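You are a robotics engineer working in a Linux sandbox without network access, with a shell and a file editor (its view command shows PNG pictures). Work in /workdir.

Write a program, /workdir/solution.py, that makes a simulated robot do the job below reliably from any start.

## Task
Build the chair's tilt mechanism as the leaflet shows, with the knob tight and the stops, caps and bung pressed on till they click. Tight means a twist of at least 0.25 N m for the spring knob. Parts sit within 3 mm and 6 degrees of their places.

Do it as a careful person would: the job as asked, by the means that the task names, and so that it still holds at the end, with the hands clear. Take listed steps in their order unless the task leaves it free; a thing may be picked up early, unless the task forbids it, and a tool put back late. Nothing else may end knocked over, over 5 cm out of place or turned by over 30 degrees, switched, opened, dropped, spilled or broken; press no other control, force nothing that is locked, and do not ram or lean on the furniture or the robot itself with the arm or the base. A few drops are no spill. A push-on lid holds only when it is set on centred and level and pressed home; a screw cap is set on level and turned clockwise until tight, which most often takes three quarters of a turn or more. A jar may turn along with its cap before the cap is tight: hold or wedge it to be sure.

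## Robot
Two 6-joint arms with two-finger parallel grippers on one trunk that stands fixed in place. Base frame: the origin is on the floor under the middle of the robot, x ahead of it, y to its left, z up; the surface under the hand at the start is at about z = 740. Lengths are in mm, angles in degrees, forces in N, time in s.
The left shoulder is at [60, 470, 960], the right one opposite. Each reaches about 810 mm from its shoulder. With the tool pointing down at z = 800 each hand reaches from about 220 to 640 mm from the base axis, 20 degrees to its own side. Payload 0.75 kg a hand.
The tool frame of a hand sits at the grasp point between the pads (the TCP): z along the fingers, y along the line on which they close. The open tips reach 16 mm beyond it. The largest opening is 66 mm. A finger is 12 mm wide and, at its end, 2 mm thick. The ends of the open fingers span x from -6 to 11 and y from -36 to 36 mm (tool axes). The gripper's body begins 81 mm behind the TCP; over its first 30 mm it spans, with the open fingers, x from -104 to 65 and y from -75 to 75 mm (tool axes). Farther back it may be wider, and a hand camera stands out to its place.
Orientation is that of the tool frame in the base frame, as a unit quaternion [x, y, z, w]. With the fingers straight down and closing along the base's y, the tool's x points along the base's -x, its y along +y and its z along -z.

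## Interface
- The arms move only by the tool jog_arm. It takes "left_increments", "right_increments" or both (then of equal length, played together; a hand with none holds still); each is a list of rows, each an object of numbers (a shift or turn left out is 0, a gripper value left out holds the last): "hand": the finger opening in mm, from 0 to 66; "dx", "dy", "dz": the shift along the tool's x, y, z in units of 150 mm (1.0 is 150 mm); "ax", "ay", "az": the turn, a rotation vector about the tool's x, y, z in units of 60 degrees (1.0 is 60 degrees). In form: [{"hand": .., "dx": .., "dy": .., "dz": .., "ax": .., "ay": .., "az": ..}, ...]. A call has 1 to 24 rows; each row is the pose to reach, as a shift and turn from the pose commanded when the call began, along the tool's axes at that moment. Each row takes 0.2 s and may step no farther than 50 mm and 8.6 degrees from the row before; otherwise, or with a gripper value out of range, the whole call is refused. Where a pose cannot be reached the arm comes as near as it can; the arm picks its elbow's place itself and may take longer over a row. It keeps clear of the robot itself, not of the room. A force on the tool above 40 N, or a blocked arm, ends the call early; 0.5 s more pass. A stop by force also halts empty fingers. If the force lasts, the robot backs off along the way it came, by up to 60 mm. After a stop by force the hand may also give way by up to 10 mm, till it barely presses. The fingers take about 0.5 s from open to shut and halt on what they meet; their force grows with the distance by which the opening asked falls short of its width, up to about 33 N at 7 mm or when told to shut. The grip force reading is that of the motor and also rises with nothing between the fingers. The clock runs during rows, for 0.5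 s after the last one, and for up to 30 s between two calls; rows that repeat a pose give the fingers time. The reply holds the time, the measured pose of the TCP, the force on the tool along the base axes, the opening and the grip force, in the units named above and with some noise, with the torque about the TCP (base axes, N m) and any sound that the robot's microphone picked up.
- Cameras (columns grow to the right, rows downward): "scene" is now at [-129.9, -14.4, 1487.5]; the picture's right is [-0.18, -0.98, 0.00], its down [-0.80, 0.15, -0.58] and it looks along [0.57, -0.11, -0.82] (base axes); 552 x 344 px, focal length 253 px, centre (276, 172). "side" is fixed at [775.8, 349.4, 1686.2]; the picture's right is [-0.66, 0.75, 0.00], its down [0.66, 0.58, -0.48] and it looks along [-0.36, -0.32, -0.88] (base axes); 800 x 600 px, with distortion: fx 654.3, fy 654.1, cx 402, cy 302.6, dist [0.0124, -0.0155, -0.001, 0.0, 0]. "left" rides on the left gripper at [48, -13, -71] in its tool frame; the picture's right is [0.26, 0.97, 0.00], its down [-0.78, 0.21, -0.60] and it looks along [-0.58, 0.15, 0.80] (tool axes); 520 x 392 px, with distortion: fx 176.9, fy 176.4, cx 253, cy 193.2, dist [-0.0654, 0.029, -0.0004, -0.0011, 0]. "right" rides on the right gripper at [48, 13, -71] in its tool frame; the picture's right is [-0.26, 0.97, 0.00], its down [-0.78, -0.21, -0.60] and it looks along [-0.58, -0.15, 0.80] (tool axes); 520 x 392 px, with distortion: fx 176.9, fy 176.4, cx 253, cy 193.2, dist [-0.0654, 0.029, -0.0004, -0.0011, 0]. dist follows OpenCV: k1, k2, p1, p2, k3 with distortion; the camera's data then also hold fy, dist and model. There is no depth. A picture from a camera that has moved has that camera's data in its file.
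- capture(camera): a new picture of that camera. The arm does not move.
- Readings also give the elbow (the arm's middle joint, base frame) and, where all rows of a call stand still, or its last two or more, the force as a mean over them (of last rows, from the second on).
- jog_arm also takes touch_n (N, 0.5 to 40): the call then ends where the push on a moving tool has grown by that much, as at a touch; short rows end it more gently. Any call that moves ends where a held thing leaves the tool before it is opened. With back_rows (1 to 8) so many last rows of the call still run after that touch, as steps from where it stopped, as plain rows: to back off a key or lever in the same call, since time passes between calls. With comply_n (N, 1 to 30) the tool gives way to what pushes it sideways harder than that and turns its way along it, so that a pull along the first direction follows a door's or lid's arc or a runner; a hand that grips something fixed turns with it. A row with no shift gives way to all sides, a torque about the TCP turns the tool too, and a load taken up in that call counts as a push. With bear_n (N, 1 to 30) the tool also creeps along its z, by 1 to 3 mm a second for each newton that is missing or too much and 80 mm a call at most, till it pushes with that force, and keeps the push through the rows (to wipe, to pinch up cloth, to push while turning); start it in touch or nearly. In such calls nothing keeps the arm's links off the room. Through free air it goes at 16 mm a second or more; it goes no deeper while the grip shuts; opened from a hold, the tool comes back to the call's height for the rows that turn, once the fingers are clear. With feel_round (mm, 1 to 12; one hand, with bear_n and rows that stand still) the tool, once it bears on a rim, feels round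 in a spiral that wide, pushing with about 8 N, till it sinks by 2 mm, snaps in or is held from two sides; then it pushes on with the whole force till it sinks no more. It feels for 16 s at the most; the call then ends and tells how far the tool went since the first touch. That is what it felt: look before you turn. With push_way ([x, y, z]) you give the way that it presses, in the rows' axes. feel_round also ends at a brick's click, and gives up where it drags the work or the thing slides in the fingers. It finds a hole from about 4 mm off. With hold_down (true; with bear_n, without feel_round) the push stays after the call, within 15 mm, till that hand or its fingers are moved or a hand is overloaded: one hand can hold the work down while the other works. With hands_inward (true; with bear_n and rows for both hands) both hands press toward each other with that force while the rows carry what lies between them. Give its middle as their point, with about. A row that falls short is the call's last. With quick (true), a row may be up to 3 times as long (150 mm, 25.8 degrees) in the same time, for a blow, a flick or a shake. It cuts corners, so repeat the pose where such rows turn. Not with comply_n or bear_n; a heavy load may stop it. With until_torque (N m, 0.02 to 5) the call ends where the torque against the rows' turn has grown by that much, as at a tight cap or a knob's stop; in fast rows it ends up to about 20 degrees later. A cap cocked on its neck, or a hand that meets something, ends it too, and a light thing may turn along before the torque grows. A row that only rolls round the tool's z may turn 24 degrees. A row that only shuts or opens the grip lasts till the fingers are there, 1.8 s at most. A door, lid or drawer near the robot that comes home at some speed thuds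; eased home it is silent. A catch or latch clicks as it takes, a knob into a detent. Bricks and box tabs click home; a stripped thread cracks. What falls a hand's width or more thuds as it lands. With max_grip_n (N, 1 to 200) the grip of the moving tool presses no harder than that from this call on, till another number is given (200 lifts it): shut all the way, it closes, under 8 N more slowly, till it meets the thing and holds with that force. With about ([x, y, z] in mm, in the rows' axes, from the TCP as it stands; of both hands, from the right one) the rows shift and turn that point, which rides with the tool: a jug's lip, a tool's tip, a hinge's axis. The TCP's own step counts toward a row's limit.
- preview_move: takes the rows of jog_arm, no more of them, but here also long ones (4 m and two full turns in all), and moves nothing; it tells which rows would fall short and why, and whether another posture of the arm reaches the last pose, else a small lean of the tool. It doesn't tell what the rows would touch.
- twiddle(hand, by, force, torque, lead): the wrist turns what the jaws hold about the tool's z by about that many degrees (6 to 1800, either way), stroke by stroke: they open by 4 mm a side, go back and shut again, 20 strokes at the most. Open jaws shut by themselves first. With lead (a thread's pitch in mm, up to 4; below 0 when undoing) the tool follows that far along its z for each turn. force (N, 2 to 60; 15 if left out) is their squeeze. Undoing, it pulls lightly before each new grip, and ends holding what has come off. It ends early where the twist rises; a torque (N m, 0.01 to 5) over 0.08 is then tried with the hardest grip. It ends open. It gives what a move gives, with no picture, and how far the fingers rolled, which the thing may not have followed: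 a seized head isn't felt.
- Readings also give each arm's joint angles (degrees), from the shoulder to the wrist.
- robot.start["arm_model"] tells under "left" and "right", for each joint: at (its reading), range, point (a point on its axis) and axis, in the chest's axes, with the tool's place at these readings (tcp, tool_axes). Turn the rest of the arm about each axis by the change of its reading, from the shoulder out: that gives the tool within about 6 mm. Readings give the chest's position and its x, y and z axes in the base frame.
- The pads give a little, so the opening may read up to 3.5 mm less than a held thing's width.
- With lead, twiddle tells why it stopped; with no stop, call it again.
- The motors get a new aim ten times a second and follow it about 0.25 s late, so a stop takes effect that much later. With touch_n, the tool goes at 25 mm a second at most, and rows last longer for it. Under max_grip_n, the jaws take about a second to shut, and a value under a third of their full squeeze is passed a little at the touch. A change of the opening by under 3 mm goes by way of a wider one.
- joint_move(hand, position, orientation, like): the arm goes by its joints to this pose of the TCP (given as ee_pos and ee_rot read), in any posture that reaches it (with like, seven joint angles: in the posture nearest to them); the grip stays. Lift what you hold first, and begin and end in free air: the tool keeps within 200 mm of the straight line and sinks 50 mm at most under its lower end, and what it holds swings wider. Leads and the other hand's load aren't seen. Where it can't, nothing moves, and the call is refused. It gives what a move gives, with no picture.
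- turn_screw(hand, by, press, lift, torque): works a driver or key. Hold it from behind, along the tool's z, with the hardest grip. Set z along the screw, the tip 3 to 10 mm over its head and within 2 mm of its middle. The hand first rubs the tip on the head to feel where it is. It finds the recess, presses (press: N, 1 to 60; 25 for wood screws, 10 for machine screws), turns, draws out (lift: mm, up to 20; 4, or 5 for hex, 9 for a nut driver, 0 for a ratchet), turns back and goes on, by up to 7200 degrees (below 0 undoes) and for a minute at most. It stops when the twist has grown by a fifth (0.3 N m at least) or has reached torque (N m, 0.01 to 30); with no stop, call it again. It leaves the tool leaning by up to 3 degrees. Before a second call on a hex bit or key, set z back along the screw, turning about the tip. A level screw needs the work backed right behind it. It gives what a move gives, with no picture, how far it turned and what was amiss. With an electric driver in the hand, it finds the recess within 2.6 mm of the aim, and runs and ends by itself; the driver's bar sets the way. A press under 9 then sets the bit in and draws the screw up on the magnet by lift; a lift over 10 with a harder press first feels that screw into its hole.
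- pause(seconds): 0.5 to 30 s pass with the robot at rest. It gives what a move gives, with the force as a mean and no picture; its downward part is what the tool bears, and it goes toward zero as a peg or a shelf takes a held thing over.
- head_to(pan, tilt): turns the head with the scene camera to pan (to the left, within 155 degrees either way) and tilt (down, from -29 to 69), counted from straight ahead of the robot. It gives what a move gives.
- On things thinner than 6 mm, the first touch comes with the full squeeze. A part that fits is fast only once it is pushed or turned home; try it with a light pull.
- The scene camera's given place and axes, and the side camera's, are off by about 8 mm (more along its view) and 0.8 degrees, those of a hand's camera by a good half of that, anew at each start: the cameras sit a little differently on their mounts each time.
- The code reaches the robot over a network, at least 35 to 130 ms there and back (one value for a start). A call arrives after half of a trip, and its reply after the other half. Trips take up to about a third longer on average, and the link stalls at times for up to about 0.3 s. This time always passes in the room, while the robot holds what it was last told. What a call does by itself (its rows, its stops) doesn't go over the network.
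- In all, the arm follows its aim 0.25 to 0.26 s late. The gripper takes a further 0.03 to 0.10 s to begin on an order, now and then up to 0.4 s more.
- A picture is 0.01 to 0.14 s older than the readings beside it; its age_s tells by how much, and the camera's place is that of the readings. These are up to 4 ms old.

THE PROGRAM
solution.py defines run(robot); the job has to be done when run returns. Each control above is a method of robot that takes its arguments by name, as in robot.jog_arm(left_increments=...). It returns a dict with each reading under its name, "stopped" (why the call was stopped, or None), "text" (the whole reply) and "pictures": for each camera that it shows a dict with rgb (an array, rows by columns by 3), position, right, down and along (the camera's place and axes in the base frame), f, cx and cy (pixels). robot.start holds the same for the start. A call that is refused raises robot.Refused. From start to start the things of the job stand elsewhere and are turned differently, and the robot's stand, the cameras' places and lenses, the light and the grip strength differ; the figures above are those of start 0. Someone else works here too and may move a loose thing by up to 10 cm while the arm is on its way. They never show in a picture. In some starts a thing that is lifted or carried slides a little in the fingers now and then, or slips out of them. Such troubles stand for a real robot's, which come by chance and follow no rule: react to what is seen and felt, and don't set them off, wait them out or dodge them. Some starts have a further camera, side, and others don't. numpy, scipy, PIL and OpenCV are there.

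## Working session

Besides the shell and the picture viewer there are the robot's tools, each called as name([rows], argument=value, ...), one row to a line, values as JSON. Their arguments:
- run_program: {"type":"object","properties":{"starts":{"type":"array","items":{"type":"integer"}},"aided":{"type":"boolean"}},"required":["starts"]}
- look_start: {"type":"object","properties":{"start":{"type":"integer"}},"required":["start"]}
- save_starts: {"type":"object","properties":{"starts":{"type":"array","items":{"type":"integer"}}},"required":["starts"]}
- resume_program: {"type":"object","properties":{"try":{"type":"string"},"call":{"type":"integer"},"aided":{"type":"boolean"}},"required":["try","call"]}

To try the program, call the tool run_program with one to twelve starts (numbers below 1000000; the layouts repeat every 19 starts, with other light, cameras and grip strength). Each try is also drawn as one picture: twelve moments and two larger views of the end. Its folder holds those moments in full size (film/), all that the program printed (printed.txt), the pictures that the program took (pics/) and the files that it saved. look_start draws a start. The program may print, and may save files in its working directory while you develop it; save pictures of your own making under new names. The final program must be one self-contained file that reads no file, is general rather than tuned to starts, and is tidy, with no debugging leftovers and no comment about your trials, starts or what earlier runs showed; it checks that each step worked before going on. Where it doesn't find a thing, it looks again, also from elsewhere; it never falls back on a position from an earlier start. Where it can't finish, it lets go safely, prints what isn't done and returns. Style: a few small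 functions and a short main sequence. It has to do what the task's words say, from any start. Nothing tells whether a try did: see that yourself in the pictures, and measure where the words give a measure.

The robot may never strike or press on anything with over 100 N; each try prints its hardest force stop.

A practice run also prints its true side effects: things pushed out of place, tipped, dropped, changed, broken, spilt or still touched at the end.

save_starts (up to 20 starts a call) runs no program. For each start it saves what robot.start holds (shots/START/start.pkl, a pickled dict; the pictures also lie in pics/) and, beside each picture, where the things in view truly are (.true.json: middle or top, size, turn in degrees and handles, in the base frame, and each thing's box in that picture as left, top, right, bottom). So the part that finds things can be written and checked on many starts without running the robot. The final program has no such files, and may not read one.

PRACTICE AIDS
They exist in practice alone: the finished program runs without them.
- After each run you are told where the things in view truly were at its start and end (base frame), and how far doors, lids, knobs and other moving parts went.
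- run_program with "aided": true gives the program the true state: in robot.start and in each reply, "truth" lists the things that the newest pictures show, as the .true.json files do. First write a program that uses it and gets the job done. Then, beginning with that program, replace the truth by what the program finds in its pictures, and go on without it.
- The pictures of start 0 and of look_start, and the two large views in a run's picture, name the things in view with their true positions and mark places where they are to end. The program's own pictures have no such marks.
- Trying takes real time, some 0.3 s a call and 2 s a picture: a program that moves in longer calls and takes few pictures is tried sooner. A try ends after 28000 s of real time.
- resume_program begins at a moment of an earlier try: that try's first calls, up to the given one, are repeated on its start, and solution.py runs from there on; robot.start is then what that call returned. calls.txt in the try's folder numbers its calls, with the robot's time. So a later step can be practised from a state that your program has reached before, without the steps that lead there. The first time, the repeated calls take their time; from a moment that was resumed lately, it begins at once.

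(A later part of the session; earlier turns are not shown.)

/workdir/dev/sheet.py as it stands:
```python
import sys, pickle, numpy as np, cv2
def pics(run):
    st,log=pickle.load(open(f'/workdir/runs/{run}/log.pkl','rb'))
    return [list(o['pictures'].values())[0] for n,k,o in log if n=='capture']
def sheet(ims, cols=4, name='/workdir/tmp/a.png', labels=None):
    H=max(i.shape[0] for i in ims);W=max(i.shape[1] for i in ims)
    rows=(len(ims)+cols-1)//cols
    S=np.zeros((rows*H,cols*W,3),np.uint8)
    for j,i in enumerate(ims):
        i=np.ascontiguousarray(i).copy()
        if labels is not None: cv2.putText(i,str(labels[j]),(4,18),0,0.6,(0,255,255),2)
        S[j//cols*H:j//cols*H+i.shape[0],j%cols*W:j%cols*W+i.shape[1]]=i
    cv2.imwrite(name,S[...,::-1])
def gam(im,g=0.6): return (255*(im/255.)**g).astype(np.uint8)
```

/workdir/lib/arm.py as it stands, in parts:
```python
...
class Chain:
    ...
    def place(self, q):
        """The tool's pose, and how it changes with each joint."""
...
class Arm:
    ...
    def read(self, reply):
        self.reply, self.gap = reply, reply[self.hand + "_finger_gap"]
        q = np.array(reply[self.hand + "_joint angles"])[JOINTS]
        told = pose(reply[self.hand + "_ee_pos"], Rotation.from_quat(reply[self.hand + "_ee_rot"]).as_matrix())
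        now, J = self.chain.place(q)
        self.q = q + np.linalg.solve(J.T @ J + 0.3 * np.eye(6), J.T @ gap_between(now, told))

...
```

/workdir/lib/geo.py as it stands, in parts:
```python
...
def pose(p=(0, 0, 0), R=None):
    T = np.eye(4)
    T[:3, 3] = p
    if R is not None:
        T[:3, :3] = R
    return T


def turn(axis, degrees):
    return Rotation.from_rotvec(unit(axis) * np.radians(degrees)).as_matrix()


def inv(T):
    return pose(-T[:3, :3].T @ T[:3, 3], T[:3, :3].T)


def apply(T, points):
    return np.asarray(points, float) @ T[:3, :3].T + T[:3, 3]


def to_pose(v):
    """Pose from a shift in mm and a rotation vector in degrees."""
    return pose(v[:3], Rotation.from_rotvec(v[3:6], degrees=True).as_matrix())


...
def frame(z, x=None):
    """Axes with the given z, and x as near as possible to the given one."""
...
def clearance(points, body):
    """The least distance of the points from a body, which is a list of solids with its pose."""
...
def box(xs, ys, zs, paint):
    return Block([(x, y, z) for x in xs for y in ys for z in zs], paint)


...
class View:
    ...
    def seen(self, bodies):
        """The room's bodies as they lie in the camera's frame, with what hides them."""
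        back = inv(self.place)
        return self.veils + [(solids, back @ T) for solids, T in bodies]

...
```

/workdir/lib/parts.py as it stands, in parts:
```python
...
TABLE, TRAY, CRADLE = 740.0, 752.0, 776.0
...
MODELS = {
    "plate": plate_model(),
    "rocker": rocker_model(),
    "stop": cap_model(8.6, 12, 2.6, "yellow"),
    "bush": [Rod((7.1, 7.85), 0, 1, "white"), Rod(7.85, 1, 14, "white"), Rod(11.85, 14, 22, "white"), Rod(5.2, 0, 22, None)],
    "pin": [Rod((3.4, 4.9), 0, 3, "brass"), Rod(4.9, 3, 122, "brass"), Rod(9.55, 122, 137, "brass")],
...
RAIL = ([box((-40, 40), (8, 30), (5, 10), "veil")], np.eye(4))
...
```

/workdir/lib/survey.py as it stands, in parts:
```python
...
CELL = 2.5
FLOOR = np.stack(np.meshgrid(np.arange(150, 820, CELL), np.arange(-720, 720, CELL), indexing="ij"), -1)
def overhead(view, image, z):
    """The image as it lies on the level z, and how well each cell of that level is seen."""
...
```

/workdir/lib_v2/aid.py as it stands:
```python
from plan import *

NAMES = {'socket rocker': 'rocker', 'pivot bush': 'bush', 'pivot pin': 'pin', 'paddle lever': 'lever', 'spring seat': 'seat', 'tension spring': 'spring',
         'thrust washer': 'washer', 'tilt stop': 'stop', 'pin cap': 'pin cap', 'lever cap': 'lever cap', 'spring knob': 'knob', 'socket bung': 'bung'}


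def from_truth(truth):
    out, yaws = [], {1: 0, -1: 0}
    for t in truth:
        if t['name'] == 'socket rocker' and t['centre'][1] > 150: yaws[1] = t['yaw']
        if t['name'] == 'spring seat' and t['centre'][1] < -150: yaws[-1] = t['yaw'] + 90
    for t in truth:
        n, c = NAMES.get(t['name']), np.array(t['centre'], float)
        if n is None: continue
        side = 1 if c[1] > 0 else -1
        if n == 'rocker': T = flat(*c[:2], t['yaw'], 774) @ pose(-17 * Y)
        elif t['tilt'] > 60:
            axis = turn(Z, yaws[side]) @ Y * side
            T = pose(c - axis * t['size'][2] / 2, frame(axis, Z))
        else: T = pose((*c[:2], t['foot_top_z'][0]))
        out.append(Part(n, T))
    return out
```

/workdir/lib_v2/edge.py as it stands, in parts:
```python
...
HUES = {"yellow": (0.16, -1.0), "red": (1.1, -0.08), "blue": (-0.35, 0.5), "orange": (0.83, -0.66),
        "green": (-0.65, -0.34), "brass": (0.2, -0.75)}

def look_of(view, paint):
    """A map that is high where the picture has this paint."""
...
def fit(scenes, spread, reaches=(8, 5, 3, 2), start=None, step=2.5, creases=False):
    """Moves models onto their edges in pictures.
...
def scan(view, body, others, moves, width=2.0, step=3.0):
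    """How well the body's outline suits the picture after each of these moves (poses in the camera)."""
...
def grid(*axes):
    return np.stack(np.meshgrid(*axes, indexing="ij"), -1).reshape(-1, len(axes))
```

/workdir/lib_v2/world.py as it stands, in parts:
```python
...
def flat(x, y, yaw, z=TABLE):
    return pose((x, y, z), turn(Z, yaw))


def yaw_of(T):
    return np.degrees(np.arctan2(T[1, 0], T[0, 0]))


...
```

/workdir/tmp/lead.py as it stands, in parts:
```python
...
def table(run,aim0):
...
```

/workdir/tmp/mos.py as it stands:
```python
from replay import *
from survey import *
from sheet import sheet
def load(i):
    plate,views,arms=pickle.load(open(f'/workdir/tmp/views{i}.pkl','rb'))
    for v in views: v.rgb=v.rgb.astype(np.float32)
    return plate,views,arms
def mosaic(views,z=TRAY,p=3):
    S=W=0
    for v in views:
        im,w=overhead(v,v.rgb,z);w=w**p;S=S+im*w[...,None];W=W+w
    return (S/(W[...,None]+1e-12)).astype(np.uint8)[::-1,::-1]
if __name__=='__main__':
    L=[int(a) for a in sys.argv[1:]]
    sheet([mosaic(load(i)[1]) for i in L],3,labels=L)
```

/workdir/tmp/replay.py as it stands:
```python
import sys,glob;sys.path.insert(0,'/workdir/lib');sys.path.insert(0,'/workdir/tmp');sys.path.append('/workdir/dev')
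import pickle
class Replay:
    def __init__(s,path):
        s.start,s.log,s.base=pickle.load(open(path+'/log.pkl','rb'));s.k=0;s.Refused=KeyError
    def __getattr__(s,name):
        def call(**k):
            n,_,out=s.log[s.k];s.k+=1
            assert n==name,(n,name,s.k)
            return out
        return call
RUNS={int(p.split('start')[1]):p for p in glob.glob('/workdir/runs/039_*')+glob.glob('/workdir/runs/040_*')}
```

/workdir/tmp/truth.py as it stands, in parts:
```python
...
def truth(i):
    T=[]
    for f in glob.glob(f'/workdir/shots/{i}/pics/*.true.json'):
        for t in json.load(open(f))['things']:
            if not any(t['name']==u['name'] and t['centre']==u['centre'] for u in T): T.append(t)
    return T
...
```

View /workdir/tmp/a.png

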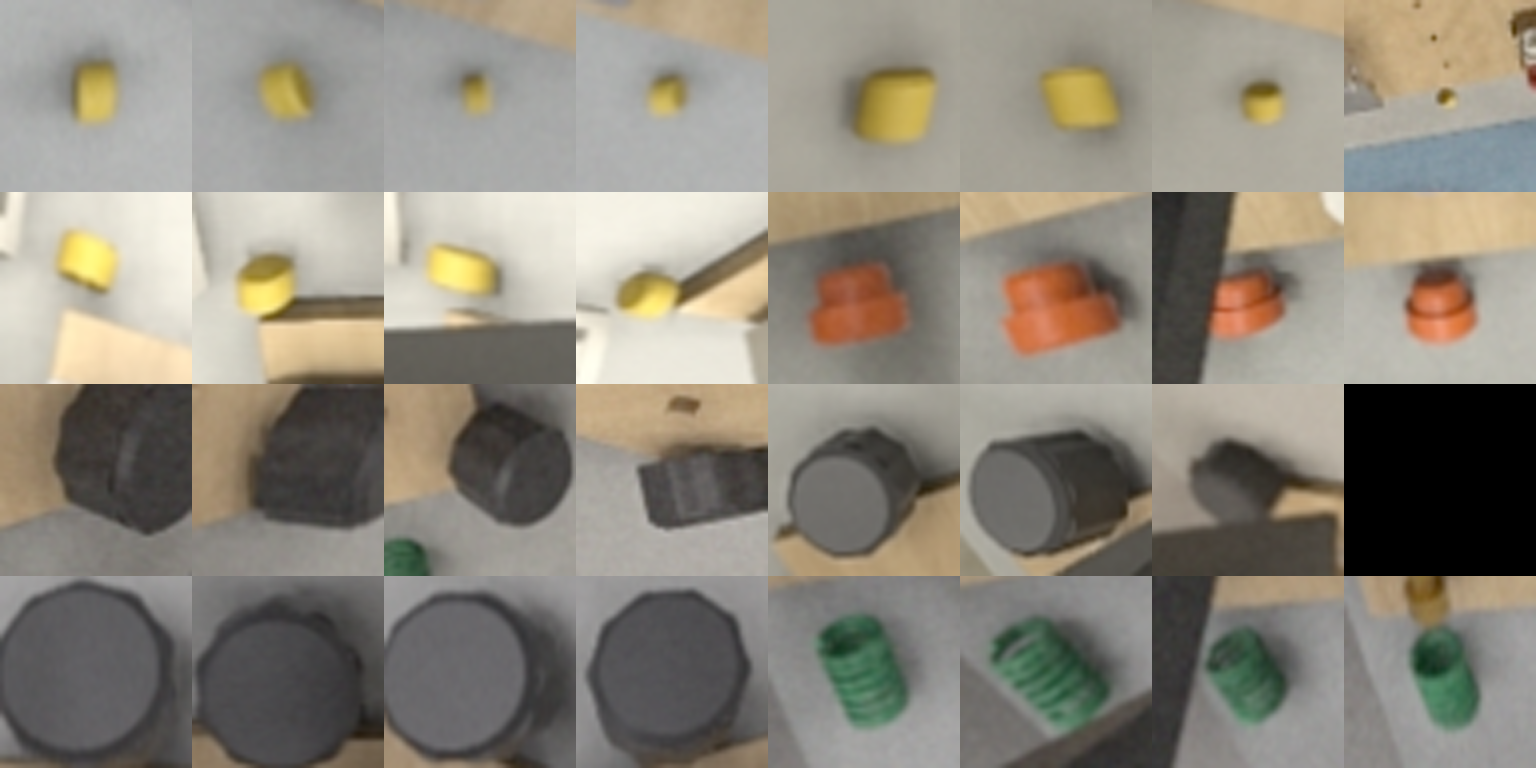

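```bash
cd /workdir; python - <<'EOF'
p='lib/edge.py'; s=open(p).read()
s=s.replace('"brass": (0.2, -0.75)}','"brass": (0.2, -0.75), "wood": (0.17, -0.27)}')
open(p,'w').write(s)
EOF
cat > lib/find.py <<'EOF'
from survey import *

TRAYS = {1: (334, 228), -1: (316, 210)}
HOMES = {"rocker": 774, "lever": CRADLE, "pin": CRADLE, "bush": CRADLE, "pin cap": CRADLE, "lever cap": CRADLE,
         "seat": 760, "washer": 762}
TILTS = {"stop": (0, 90), "bush": (0, 82, 180), "pin": (88,), "pin cap": (0, 90), "lever": (89,), "lever cap": (0, 90),
         "seat": (0, 180), "spring": (0, 90), "washer": (0,), "knob": (0, 90), "bung": (0, 65, 180), "rocker": (0,)}


def corners(name):
    return np.vstack([apply(s.place, s.corners) for s in MODELS[name] if s.paint])


def middle(name):
    return (corners(name).min(0) + corners(name).max(0)) / 2


def mosaic(views, paint, z):
    """How much each cell of the level z looks like the paint."""
    total = weights = 1e-4
    for view in views:
        image, weight = overhead(view, look_of(view, paint), z)
        if paint in ("dark", "white", "steel"):
            image = image - np.median(image[weight > 0]) if weight.any() else image
        total, weights = total + weight * image, weights + weight
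    return (total / weights).astype(np.float32)


def match(image, shape, rim):
    """How much higher the image is within the shape than just round it, wherever the shape is put."""
    shape = np.pad(shape, rim + 1)
    far = cv2.distanceTransform(1 - shape, cv2.DIST_L2, 5)
    ring = (far > 1) & (far <= rim + 1)
    return cv2.filter2D(image, -1, (shape / shape.sum() - ring / ring.sum()).astype(np.float32))


def footprint(solids, T):
    polygons = [apply(T @ s.place, s.corners)[:, 1::-1] / CELL for s in solids]
    n = int(np.abs(np.vstack(polygons)).max()) + 1
    shape = np.zeros((2 * n + 1,) * 2, np.uint8)
    for points in polygons:
        cv2.fillConvexPoly(shape, cv2.convexHull(np.round((points + n) * 8).astype(np.int32)), 1, shift=3)
    return shape


class Tray:
    def __init__(self, views, side):
        self.side, self.half = side, np.divide(TRAYS[side], 2)
        self.solids = [box(self.half[0] * np.array((-1, 1)), self.half[1] * np.array((-1, 1)), (0, TRAY - TABLE), "wood")]
        wood, best = np.clip(mosaic(views, "wood", TRAY), 0, 0.2), (-np.inf,)
        for yaw in range(-25, 26):
            score = match(wood, footprint(self.solids, flat(0, 0, yaw)), 6) * (FLOOR[..., 1] * side > 0)
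            best = max(best, (score.max(), *FLOOR.reshape(-1, 2)[score.argmax()], yaw))
        self.place = flat(*best[1:])

    def outside(self, points):
        """How far the points lie beyond the tray's rim."""
        return (np.abs((points[..., :2] - self.place[:2, 3]) @ self.place[:2, :2]) - self.half).max(-1)


def rests(name, trays, home):
    """Ways in which the part may lie, with its middle over the origin, each with the tray it needs, if any."""
    ways = []
    if home:
        for tray in trays:
            R = tray.place[:3, :3] @ (frame(tray.side * Y, Z) if HOMES[name] == CRADLE else np.eye(3))
            ways.append((pose((*(R @ -middle(name))[:2], HOMES[name]), R), tray))
        return ways
    step = 8 if np.ptp(corners(name), axis=0).max() > 100 else 30
    for tilt in TILTS[name]:
        for yaw in range(0, 180 if tilt == 90 else 360 if tilt % 180 or step < 30 else 1, step):
            R = turn(Z, yaw) @ turn(Y, -tilt)
            T = pose((*(R @ -middle(name))[:2], -(corners(name) @ R[2]).min()), R)
            ways += [(pose(TABLE * Z) @ T, None)] + [(pose(TRAY * Z) @ T, tray) for tray in trays]
    return ways


def suits(way, points, trays):
    return way[1].outside(points) < 8 if way[1] else np.all([t.outside(points) > -8 for t in trays], axis=0)


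def likely_spots(name, views, ways, trays, taken, count):
    """The spots at which the pictures look most like the part."""
    best, maps = np.zeros(FLOOR.shape[:2]), {}
    for way in ways:
        z, score = 6 * round(apply(way[0], middle(name))[2] / 6), 0
        for paint in {s.paint for s in MODELS[name]} - {None}:
            if (paint, z) not in maps:
                maps[paint, z] = mosaic(views, paint, z)
            score = score + match(maps[paint, z], footprint([s for s in MODELS[name] if s.paint == paint], way[0]), 3)
        best = np.maximum(best, score * suits(way, FLOOR, trays))
    spots = []
    while len(spots) < count and best.max() > 0.03:
        spot = FLOOR.reshape(-1, 2)[best.argmax()]
        best[np.linalg.norm(FLOOR - spot, axis=2) < 16] = 0
        if all(clearance(np.c_[np.tile(spot, (8, 1)), np.linspace(742, 784, 8)], body) > 2 for body in taken):
            spots.append(spot)
    return spots


def best_views(views, point, count):
    """The views that have the point nearest and in the clear."""
    cell = tuple(np.clip(np.round((point[:2] - FLOOR[0, 0]) / CELL), 0, np.subtract(FLOOR.shape[:2], 1)).astype(int))
    weights = [overhead(view, view.rgb[:1, :1], 6 * round(point[2] / 6))[1][cell] for view in views]
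    return [views[k] for k in np.argsort(weights)[::-1][:count] if weights[k] > 0.15 * max(weights)]


def likeness(name, place, views, bodies):
    return np.mean([scan(v, (MODELS[name], inv(v.place) @ place), v.seen(bodies), (inv(v.place) @ place)[None], 1.5, 2)[0] for v in views])


def adjust(name, guess, views, bodies, spread, about=None, reaches=(6, 4, 3, 2)):
    """The part's pose from a guess whose spread is given along the axes of the pose 'about'."""
    about = pose(apply(guess, middle(name))) if about is None else about

    def where(x):
        return about @ to_pose(x) @ inv(about) @ guess

    scenes = [(v, MODELS[name], lambda x, v=v: inv(v.place) @ where(x), lambda x, o=v.seen(bodies): o) for v in views]
    x, _, counts = fit(scenes, spread, reaches, None, 1.5, name == "rocker")
    return where(x), np.sum(counts, axis=0)


def identify(name, spot, views, ways, trays, bodies, reach=7.5):
    """How the part lies near the spot, and how much the pictures look like that."""
    ways = [pose((*spot, 0)) @ way[0] for way in ways if suits(way, spot, trays)]
    views = best_views(views, apply(ways[0], middle(name)), 3) if ways else []
    if not views:
        return 0, None
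    shifts = np.array([pose((x, y, 0)) for x, y in grid(*[np.arange(-reach, reach + 0.1, 1.5)] * 2)])
    scores = [sum(scan(v, (MODELS[name], inv(v.place) @ T), v.seen(bodies), inv(v.place) @ shifts @ T) for v in views) for T in ways]
    found = [shifts[scores[k].argmax()] @ ways[k] for k in np.argsort(np.max(scores, axis=1))[::-1][:3]]
    found = [adjust(name, T, views, bodies, (4, 4, 2, 2, 2, 8), reaches=(4, 3, 2))[0] for T in found]
    return max(((likeness(name, T, views, bodies), T) for T in found), key=lambda f: f[0])


def detect(name, views, trays, taken, home, count):
    """The likeliest poses of the part in the pictures, best first, each with its likeness."""
    ways, bodies = rests(name, trays, home), [(t.solids, t.place) for t in trays] + taken
    found = [identify(name, spot, views, ways, trays, bodies) for spot in likely_spots(name, views, ways, trays, taken, count)]
    return sorted([f for f in found if f[0] > 0], key=lambda f: -f[0])
EOF
cat > tmp/det.py <<'EOF'
from mos import *
from find import *
from truth import truth
from aid import NAMES
def one(i):
    plate,views,arms=load(i);T=truth(i)
    for v in views: v.veils.append(RAIL)
    t0=time.time();trays=[Tray(views,s) for s in(1,-1)];taken=[(MODELS['plate'],plate)]
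    print('==',i,[(t.place[:2,3],round(yaw_of(t.place))) for t in trays],round(time.time()-t0))
    for name in ('rocker','lever','pin','seat','washer','bush','pin cap','lever cap','knob','spring','bung','stop'):
        t0=time.time();n={'bush':2,'stop':3}.get(name,1)
        F=detect(name,views,trays,taken,name in HOMES,n+2);s=''
        for k,(sc,P) in enumerate(F):
            c=apply(P,middle(name));t=min((t for t in T if NAMES.get(t['name'])==name),key=lambda t:np.linalg.norm(c-t['centre']));d=c-t['centre']
            ok=np.linalg.norm(d[:2])<18
            if k<n: taken.append((MODELS[name],P))
            tilt=np.degrees(np.arccos(P[2,2]));bad=abs(min(tilt,180-tilt)-t['tilt'])>20 and name not in HOMES
            if k<n: s+=' %s%.2f(%d %d %d%s)'%('' if ok else 'WRONG',sc,*d,' TILT%d/%d'%(tilt,t['tilt']) if bad else '')
            elif k==n: s+=' | %.2f%s'%(sc,'=' if ok else '')
        print(name[:7]+s+(' %ds'%(time.time()-t0) if time.time()-t0>5 else ''),end='; ')
    print()
for i in sys.argv[1:]: one(int(i))
EOF
cd tmp; export OMP_NUM_THREADS=1 OPENBLAS_NUM_THREADS=1; (time python det.py 0 2 4 6 > c1.txt) 2>&1 | grep -v '^$\|user\|sys' & python det.py 9 14 16 17 > c2.txt; wait; cat c1.txt c2.txt | sed 's/array//g'
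```

```text
real	1m56.375s
== 0 [(([490., 270.]), 0), (([ 460. , -372.5]), -2)] 3
rocker WRONG0.21(-308 -597 0) | 0.09; lever 0.82(-2 4 0) | 0.78=; pin 0.45(0 2 1) | 0.41=; seat 0.29(1 0 0) | 0.10; washer 0.84(0 3 4) | 0.27; bush 0.74(2 3 2) 0.70(-1 2 1) | 0.18; pin cap 0.85(-2 2 2) | 0.78=; lever c 0.64(0 2 2); knob WRONG0.28(-429 -104 0 TILT89/23) | 0.28; spring; bung 0.58(1 1 1) | 0.02; stop 0.72(0 1 1) 0.50(-1 2 0); 
== 2 [(([437.5, 217.5]), 0), (([ 437.5, -430. ]), -1)] 2
rocker WRONG0.28(-286 -613 5) | 0.23; lever 0.64(2 -2 3) | 0.60=; pin 0.41(-3 -1 0) | 0.39=; seat 0.27(-1 -3 1) | 0.12=; washer 0.72(-1 0 7) | 0.28; bush 0.72(-1 -2 0) 0.70(2 0 1) | 0.46; pin cap 0.82(3 -1 4) | 0.80=; lever c 0.68(-1 -2 1); knob WRONG0.26(-425 765 -2 TILT90/0) | 0.25; spring 0.52(-1 -9 -10) | 0.51=; bung 0.58(-1 0 4 TILT64/0) | 0.57= 5s; stop 0.76(3 -1 1) 0.66(2 -3 1 TILT89/0) 0.65(2 -2 1) | 0.41= 6s; 
== 4 [(([392.5, 275. ]), -4), (([ 387.5, -380. ]), 0)] 2
rocker 0.77(0 -1 0) | 0.50=; lever 0.65(0 0 1) | 0.64=; pin 0.27(-3 -1 0) | 0.23=; seat 0.29(-1 -2 1) | 0.09; washer 0.85(-3 -3 2) | 0.28; bush 0.74(-1 -1 1) 0.69(0 0 0) | 0.24; pin cap 0.81(0 -1 1) | 0.16; lever c 0.66(-3 -2 -1); knob WRONG0.34(-386 873 -2 TILT90/0) | 0.28; spring; bung 0.52(-1 -3 1); stop 0.69(0 0 0) 0.67(1 -1 0) 0.65(0 -1 -1); 
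== 6 [(([435., 360.]), 12), (([ 440. , -327.5]), 1)] 2
rocker WRONG0.29(-279 -666 2) | 0.21; lever 0.78(-8 1 2) | 0.74=; pin WRONG0.21(-2 42 -1) | 0.12; seat 0.30(0 2 1) | 0.14; washer 0.84(-1 0 2) | 0.30; bush 0.84(0 1 1) 0.78(-7 2 1) | 0.21; pin cap 0.82(-7 3 3) | 0.12; lever c 0.57(-2 -1 1); knob WRONG0.20(-274 172 8 TILT90/0) | 0.17; spring 0.54(0 6 0) | 0.54=; bung 0.72(-1 4 1) | 0.70= 7s; stop 0.80(-3 4 -1) 0.79(-2 4 0) 0.78(-5 2 2) | 0.11 5s; 
== 9 [(([485. , 272.5]), -5), (([ 497.5, -375. ]), 1)] 3
rocker WRONG0.27(-266 -611 5) | 0.11; lever 0.76(-3 4 1) | 0.71=; pin 0.39(6 2 0) | 0.38=; seat 0.21(5 3 1) | 0.21=; washer 0.79(8 4 4) | 0.22; bush 0.72(5 3 1) 0.68(-2 5 1) | 0.34; pin cap 0.74(-3 4 1) | 0.08; lever c 0.61(7 3 2); knob WRONG0.42(-267 -331 9 TILT89/0) | 0.17; spring 0.52(9 7 0); bung 0.43(9 3 4 TILT65/0); stop 0.65(-1 11 0) 0.55(3 1 0 TILT89/0) 0.47(-1 4 1); 
== 14 [(([437.5, 217.5]), 0), (([ 432.5, -430. ]), 0)] 2
rocker 0.73(-6 0 1) | 0.24; lever 0.70(-6 -2 4) | 0.65=; pin 0.35(-9 -1 -1) | 0.34=; seat 0.32(-7 -2 0) | 0.31=; washer 0.82(-8 -1 2) | 0.19; bush 0.85(-7 0 0) 0.77(-6 0 2) | 0.32; pin cap 0.89(-6 1 0) | 0.17; lever c 0.75(-7 -1 -1) | 0.75=; knob WRONG0.45(-366 537 -3 TILT90/0) | 0.23; spring; bung 0.62(-7 -2 0); stop 0.78(-6 0 2 TILT90/0) 0.76(-6 0 1) 0.71(-7 0 2); 
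== 16 [(([445., 265.]), -8), (([ 440., -365.]), -1)] 2
rocker WRONG0.18(-275 -577 2) | 0.16; lever 0.65(9 0 6) | 0.64=; pin 0.52(13 3 1) | 0.46=; seat 0.26(13 5 1) | 0.19; washer 0.87(15 4 4) | 0.17; bush 0.77(13 4 0) 0.72(8 5 0) | 0.26; pin cap 0.82(6 5 1) | 0.12; lever c 0.69(15 3 1); knob WRONG0.33(-450 894 -1 TILT90/29) | 0.32; spring 0.60(16 3 0); bung 0.71(13 6 0) | 0.71= 5s; stop 0.78(12 6 0) 0.76(11 4 0) 0.71(10 7 1 TILT90/0); 
== 17 [(([450. , 312.5]), 0), (([ 440., -335.]), -1)] 2
rocker WRONG0.23(-282 -630 -5) | 0.14; lever 0.75(4 -5 2) | 0.71=; pin 0.67(-3 -4 0) | 0.38=; seat 0.30(0 -5 1) | 0.30=; washer 0.89(-3 -6 2) | 0.26; bush 0.83(0 -4 2) 0.70(4 -4 2) | 0.34; pin cap 0.83(4 -4 2) | 0.82=; lever c 0.66(-2 -5 1) | 0.64=; knob WRONG0.31(-518 778 6 TILT90/0) | 0.29; spring; bung 0.61(-3 -5 0); stop 0.75(5 -4 2) 0.68(4 -5 3); 
```

```bash
cd /workdir/tmp; cat > v.py <<'EOF'
from mos import *
from find import *
ims=[]
for i,name in ((0,'stop'),(4,'spring'),(0,'rocker')):
    plate,views,arms=load(i)
    for v in views: v.veils.append(RAIL)
    trays=[Tray(views,s) for s in(1,-1)];taken=[(MODELS['plate'],plate)]
    ways=rests(name,trays,name in HOMES)
    S=likely_spots(name,views,ways,trays,taken,7);print(name,np.array(S).tolist())
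    print([round(identify(name,s,views,ways,trays,[(t.solids,t.place) for t in trays]+taken)[0],2) for s in S])
    m=mosaic(views,MODELS[name][0].paint,762)[::-1,::-1]
    ims.append(np.dstack([np.clip(m*200+100,0,255).astype(np.uint8)]*3))
sheet(ims,3)
EOF
python v.py
```

```text
stop [[150.0, 597.5], [752.5, -720.0], [150.0, -617.5], [530.0, 132.5], [422.5, 180.0], [495.0, 265.0], [162.5, -607.5]]
[np.float64(0.0), 0, 0, np.float32(0.72), np.float32(0.5), np.float32(0.45), np.float64(0.0)]
spring [[817.5, 625.0], [782.5, 407.5], [817.5, 430.0], [767.5, 397.5], [792.5, 75.0], [647.5, 305.0], [752.5, 390.0]]
[0, 0, 0, 0, 0, 0, 0]
rocker [[307.5, -382.5], [305.0, -402.5], [307.5, -332.5], [305.0, -420.0], [307.5, -350.0], [307.5, -315.0], [305.0, -437.5]]
[np.float32(0.09), np.float32(0.07), np.float32(0.21), np.float32(0.07), np.float32(0.2), np.float32(0.21), np.float32(0.09)]
```

View /workdir/tmp/a.png

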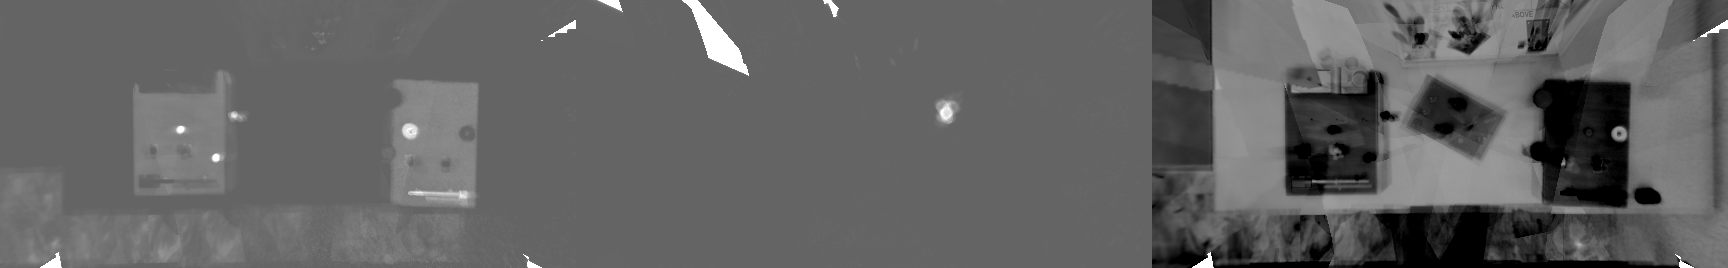

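```bash
cd /workdir; python - <<'EOF'
p='lib/find.py'; s=open(p).read()
a=s.index('def mosaic('); b=s.index('def match(')
s=s[:a]+'''def mosaic(views, paint, z, surfaces=()):
    """How much each cell of the level z looks like the paint, more than is usual on its surface."""
    total, weights = 0, 1e-3
    for view in views:
        image, weight = overhead(view, look_of(view, paint), z)
        for cells in surfaces:
            seen = cells & (weight > 0.1)
            image[cells] = image[cells] - np.median(image[seen]) if seen.sum() > 100 else 0
        total, weights = total + weight * image, weights + weight
    return (total / weights).astype(np.float32)


'''+s[b:]
a=s.index('def rests(')
s=s[:a]+'''class Table:
    """The table's near edge and the two trays."""

    def __init__(self, views):
        self.trays = [Tray(views, side) for side in (1, -1)]
        self.bodies = [(tray.solids, tray.place) for tray in self.trays]
        on_trays = [tray.outside(FLOOR) < 0 for tray in self.trays]
        bare = ~np.any(on_trays, axis=0) & (np.abs(FLOOR[..., 1]) < 640)
        light = mosaic(views, "white", TABLE, [bare])
        rows = np.array([np.median(row[cells & (np.abs(FLOOR[0, :, 1]) < 450)]) for row, cells in zip(light, bare)])
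        first = int(np.flatnonzero(np.any(on_trays, axis=(0, 2)))[0])
        self.edge = FLOOR[np.argmax(np.cumsum(-0.15 - rows[:first + 4].clip(-0.3, 0))), 0, 0]
        self.surfaces = on_trays + [bare & (FLOOR[..., 0] > self.edge)]

    def suits(self, tray, points):
        """Where a part may rest on this tray, or on the table if there is none."""
        if tray:
            return tray.outside(points) < 8
        return np.all([t.outside(points) > -8 for t in self.trays], axis=0) & (points[..., 0] > self.edge)


'''+s[a:]
a=s.index('def suits(way'); b=s.index('def likely_spots')
s=s[:a]+s[b:]
s=s.replace("def likely_spots(name, views, ways, trays, taken, count):","def likely_spots(name, views, ways, table, taken, count):")
s=s.replace("maps[paint, z] = mosaic(views, paint, z)","maps[paint, z] = mosaic(views, paint, z, table.surfaces) * np.any(table.surfaces, axis=0)")
s=s.replace("score * suits(way, FLOOR, trays)","score * table.suits(way[1], FLOOR)")
s=s.replace("def identify(name, spot, views, ways, trays, bodies, reach=7.5):","def identify(name, spot, views, ways, table, bodies, reach=7.5):")
s=s.replace("if suits(way, spot, trays)]","if table.suits(way[1], spot)]")
s=s.replace("def detect(name, views, trays, taken, home, count):","def detect(name, views, table, taken, home, count):")
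s=s.replace("rests(name, trays, home), [(t.solids, t.place) for t in trays] + taken","rests(name, table.trays, home), table.bodies + taken")
s=s.replace("[identify(name, spot, views, ways, trays, bodies) for spot in likely_spots(name, views, ways, trays, taken, count)]","[identify(name, spot, views, ways, table, bodies) for spot in likely_spots(name, views, ways, table, taken, count)]")
s=s.replace("best[np.linalg.norm(FLOOR - spot, axis=2) < 16] = 0","best[np.linalg.norm(FLOOR - spot, axis=2) < 22] = 0")
open(p,'w').write(s)
p='tmp/det.py'; s=open(p).read()
s=s.replace("trays=[Tray(views,s) for s in(1,-1)]","table=Table(views);trays=table.trays").replace("detect(name,views,trays","detect(name,views,table").replace("round(time.time()-t0))","table.edge)")
s=s.replace("if k<n: s+=' %s%.2f(%d %d %d%s)'%('' if ok else 'WRONG',sc,*d,' TILT%d/%d'%(tilt,t['tilt']) if bad else '')","if k<n: s+=' %s%.2f%s%s'%('' if ok else 'WRONG(%d %d)'%tuple(c[:2]),sc,' dz%d'%d[2] if abs(d[2])>4 else '',' TILT%d/%d'%(tilt,t['tilt']) if bad else '')")
s=s.replace("elif k==n: s+=' | %.2f%s'%(sc,'=' if ok else '')","elif not ok: s+=' |%.2f'%sc;break").replace("+(' %ds'%(time.time()-t0) if time.time()-t0>5 else '')","")
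open(p,'w').write(s)
EOF
cd tmp; export OMP_NUM_THREADS=1 OPENBLAS_NUM_THREADS=1; (time python det.py 0 1 2 3 4 5 6 7 > c1.txt) 2>&1 | grep -v '^$\|user\|sys' & python det.py 8 9 13 14 16 17 18 > c2.txt; wait; cat c1.txt c2.txt | sed 's/array//g'
```

```text
real	5m49.880s
== 0 [(([490., 270.]), 0), (([ 460. , -372.5]), -2)] 272.5
rocker WRONG(304 -354)0.20 |0.13; lever 0.82; pin 0.48 |0.26; seat 0.29 |0.15; washer 0.84 dz4 |0.16; bush 0.74 0.71 |0.17; pin cap 0.78 |0.00; lever c 0.64; knob WRONG(280 -75)0.19 TILT90/23 |0.13; spring 0.55; bung 0.58; stop 0.72 0.50 0.45 TILT89/0 |0.26; 
== 1 [(([500. , 347.5]), -4), (([ 472.5, -260. ]), -5)] 277.5
rocker WRONG(315 -190)0.13 |0.11; lever 0.75; pin 0.29; seat 0.27 |0.08; washer 0.87 |0.17; bush 0.83 0.75 |0.14; pin cap 0.80; lever c 0.67; knob 0.82 |0.55; spring 0.66 |0.29; bung 0.73; stop 0.74 0.74 0.74 |0.13; 
== 2 [(([437.5, 217.5]), 0), (([ 437.5, -430. ]), -1)] 225.0
rocker WRONG(275 -367)0.23 |0.07; lever 0.64 |0.16; pin 0.36 |0.30; seat 0.27 |0.07; washer 0.72 dz7 |0.26; bush 0.72 WRONG(573 -533)0.46 |0.42; pin cap 0.80 |0.21; lever c 0.68; knob 0.87 |0.24; spring 0.57 dz-8 |0.33; bung 0.56 dz6 TILT64/0 |0.19; stop 0.76 0.66 TILT89/0 0.41 |0.04; 
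== 3 [(([427.5, 380. ]), 2), (([ 440. , -277.5]), 0)] 222.5
rocker WRONG(284 -254)0.10 |0.10; lever 0.74; pin 0.54; seat 0.31 |0.09; washer 0.90 |0.20; bush 0.83 0.66 |0.10; pin cap 0.84 |0.10; lever c 0.70; knob WRONG(654 -108)0.33 TILT88/15 |0.25; spring 0.56 |0.26; bung 0.51; stop 0.77 0.65 0.49 |0.16; 
== 4 [(([392.5, 275. ]), -4), (([ 387.5, -380. ]), 0)] 175.0
rocker 0.77 |0.21; lever 0.64 |0.14; pin 0.27 |0.22; seat 0.29 |0.09; washer 0.85 |0.17; bush 0.74 0.69 |0.24; pin cap 0.81 |0.16; lever c 0.66; knob WRONG(628 -268)0.51 TILT90/0 |0.33; spring 0.54; bung 0.53 TILT64/0 |0.19; stop 0.69 0.67 0.65 |0.05; 
== 5 [(([422.5, 307.5]), 3), (([ 442.5, -332.5]), -1)] 227.5
rocker WRONG(282 -299)0.18 |0.16; lever 0.74 |0.62; pin 0.48 dz-6; seat 0.34 |0.11; washer 0.87 |0.19; bush 0.81 0.72 |0.26; pin cap 0.78; lever c 0.63; knob 0.75 dz6 TILT89/0 |0.44; spring 0.46 |0.18; bung 0.73 TILT64/0 |0.07; stop 0.73 0.65 0.43 TILT89/0 |0.08; 
== 6 [(([435., 360.]), 12), (([ 440. , -327.5]), 1)] 220.0
rocker WRONG(283 -351)0.26 |0.22; lever 0.78; pin 0.45 dz-4 |0.43; seat 0.30 |0.15; washer 0.84 |0.30; bush 0.84 0.78 |0.36; pin cap 0.82 |0.12; lever c 0.57; knob 0.69 TILT91/0 |0.37; spring 0.55; bung 0.72; stop 0.80 0.79 0.78 |0.50; 
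== 7 [(([465., 365.]), -14), (([ 437.5, -325. ]), 0)] 220.0
rocker WRONG(278 -322)0.21 |0.19; lever 0.68 |0.48; pin 0.49 |0.39; seat 0.29 |0.11; washer 0.86 |0.20; bush 0.74 0.67 |0.21; pin cap 0.83 |0.10; lever c 0.65; knob 0.66 dz5 TILT92/0 |0.39; spring 0.48; bung 0.70; stop 0.74 0.70 0.67 |0.11; 
== 8 [(([467.5, 340. ]), 0), (([ 485., -320.]), -2)] 272.5
rocker WRONG(328 -299)0.28 |0.20; lever 0.74; pin 0.50 |0.34; seat 0.21 |0.12; washer 0.88 |0.17; bush 0.78 0.73 |0.37; pin cap 0.78 |0.13; lever c 0.64; knob 0.78 |0.50; spring 0.44; bung 0.50 |0.27; stop 0.69 0.48 0.42 dz4 TILT89/0 |0.03; 
== 9 [(([485. , 272.5]), -5), (([ 497.5, -375. ]), 1)] 277.5
rocker WRONG(331 276)0.17 |0.07; lever 0.41 |0.19; pin 0.23; seat 0.21 |0.10; washer 0.79 dz4 |0.14; bush 0.72 0.68 |0.27; pin cap 0.74 |0.08; lever c 0.61; knob 0.74 |0.57; spring 0.52 |0.34; bung 0.43 dz4 TILT65/0; stop 0.65 0.55 TILT89/0 0.47 |0.14; 
== 13 [(([440., 300.]), -4), (([ 440. , -332.5]), -1)] 225.0
rocker WRONG(281 -354)0.24 |0.20; lever 0.77; pin 0.40 |0.39; seat 0.31 |0.14; washer 0.90 |0.28; bush 0.80 0.68 |0.16; pin cap 0.79; lever c 0.67; knob WRONG(227 34)0.26 dz12 TILT90/0 |0.24; spring 0.49 |0.26; bung 0.56; stop 0.65 TILT89/0 0.60 TILT89/0 0.42 TILT90/0 |0.06; 
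== 14 [(([437.5, 217.5]), 0), (([ 432.5, -430. ]), 0)] 215.0
rocker WRONG(274 -451)0.35 |0.24; lever 0.70 dz4 |0.54; pin 0.56 |0.41; seat 0.32 |0.19; washer 0.82 |0.19; bush 0.85 0.77 |0.30; pin cap 0.89 |0.17; lever c 0.75; knob WRONG(213 93)0.25 TILT90/0 |0.23; spring 0.60 dz-5; bung 0.62 |0.54; stop 0.78 TILT90/0 0.76 0.71 |0.11; 
== 16 [(([445., 265.]), -8), (([ 440., -365.]), -1)] 235.0
rocker WRONG(283 -335)0.17 |0.12; lever 0.65 dz6 |0.57; pin 0.46 |0.40; seat 0.26 |0.15; washer 0.87 dz4 |0.08; bush 0.77 0.72 |0.10; pin cap 0.82 |0.12; lever c 0.69; knob 0.74 TILT4/29 |0.49; spring 0.60; bung 0.70; stop 0.78 0.76 0.71 TILT90/0 |0.09; 
== 17 [(([450. , 312.5]), 0), (([ 440., -335.]), -1)] 227.5
rocker WRONG(282 -310)0.23 dz-5 |0.14; lever 0.75 |0.57; pin 0.55 |0.32; seat 0.30 |0.14; washer 0.89 |0.26; bush 0.83 0.69 |0.17; pin cap 0.82 |0.17; lever c 0.66; knob 0.91 |0.17; spring 0.46; bung 0.61; stop 0.75 0.68 0.37 TILT90/0 |0.22; 
== 18 [(([440. , 212.5]), 0), (([ 420., -410.]), 7)] 220.0
rocker WRONG(259 -409)0.22 |0.08; lever 0.72 |0.54; pin 0.57; seat 0.30 |0.06; washer 0.88 |0.08; bush 0.74 0.73 |0.09; pin cap 0.82; lever c 0.69; knob 0.70 TILT92/19 |0.34; spring 0.59 |0.10; bung 0.82 TILT65/0; stop 0.76 0.64 0.51 |0.09; 
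```

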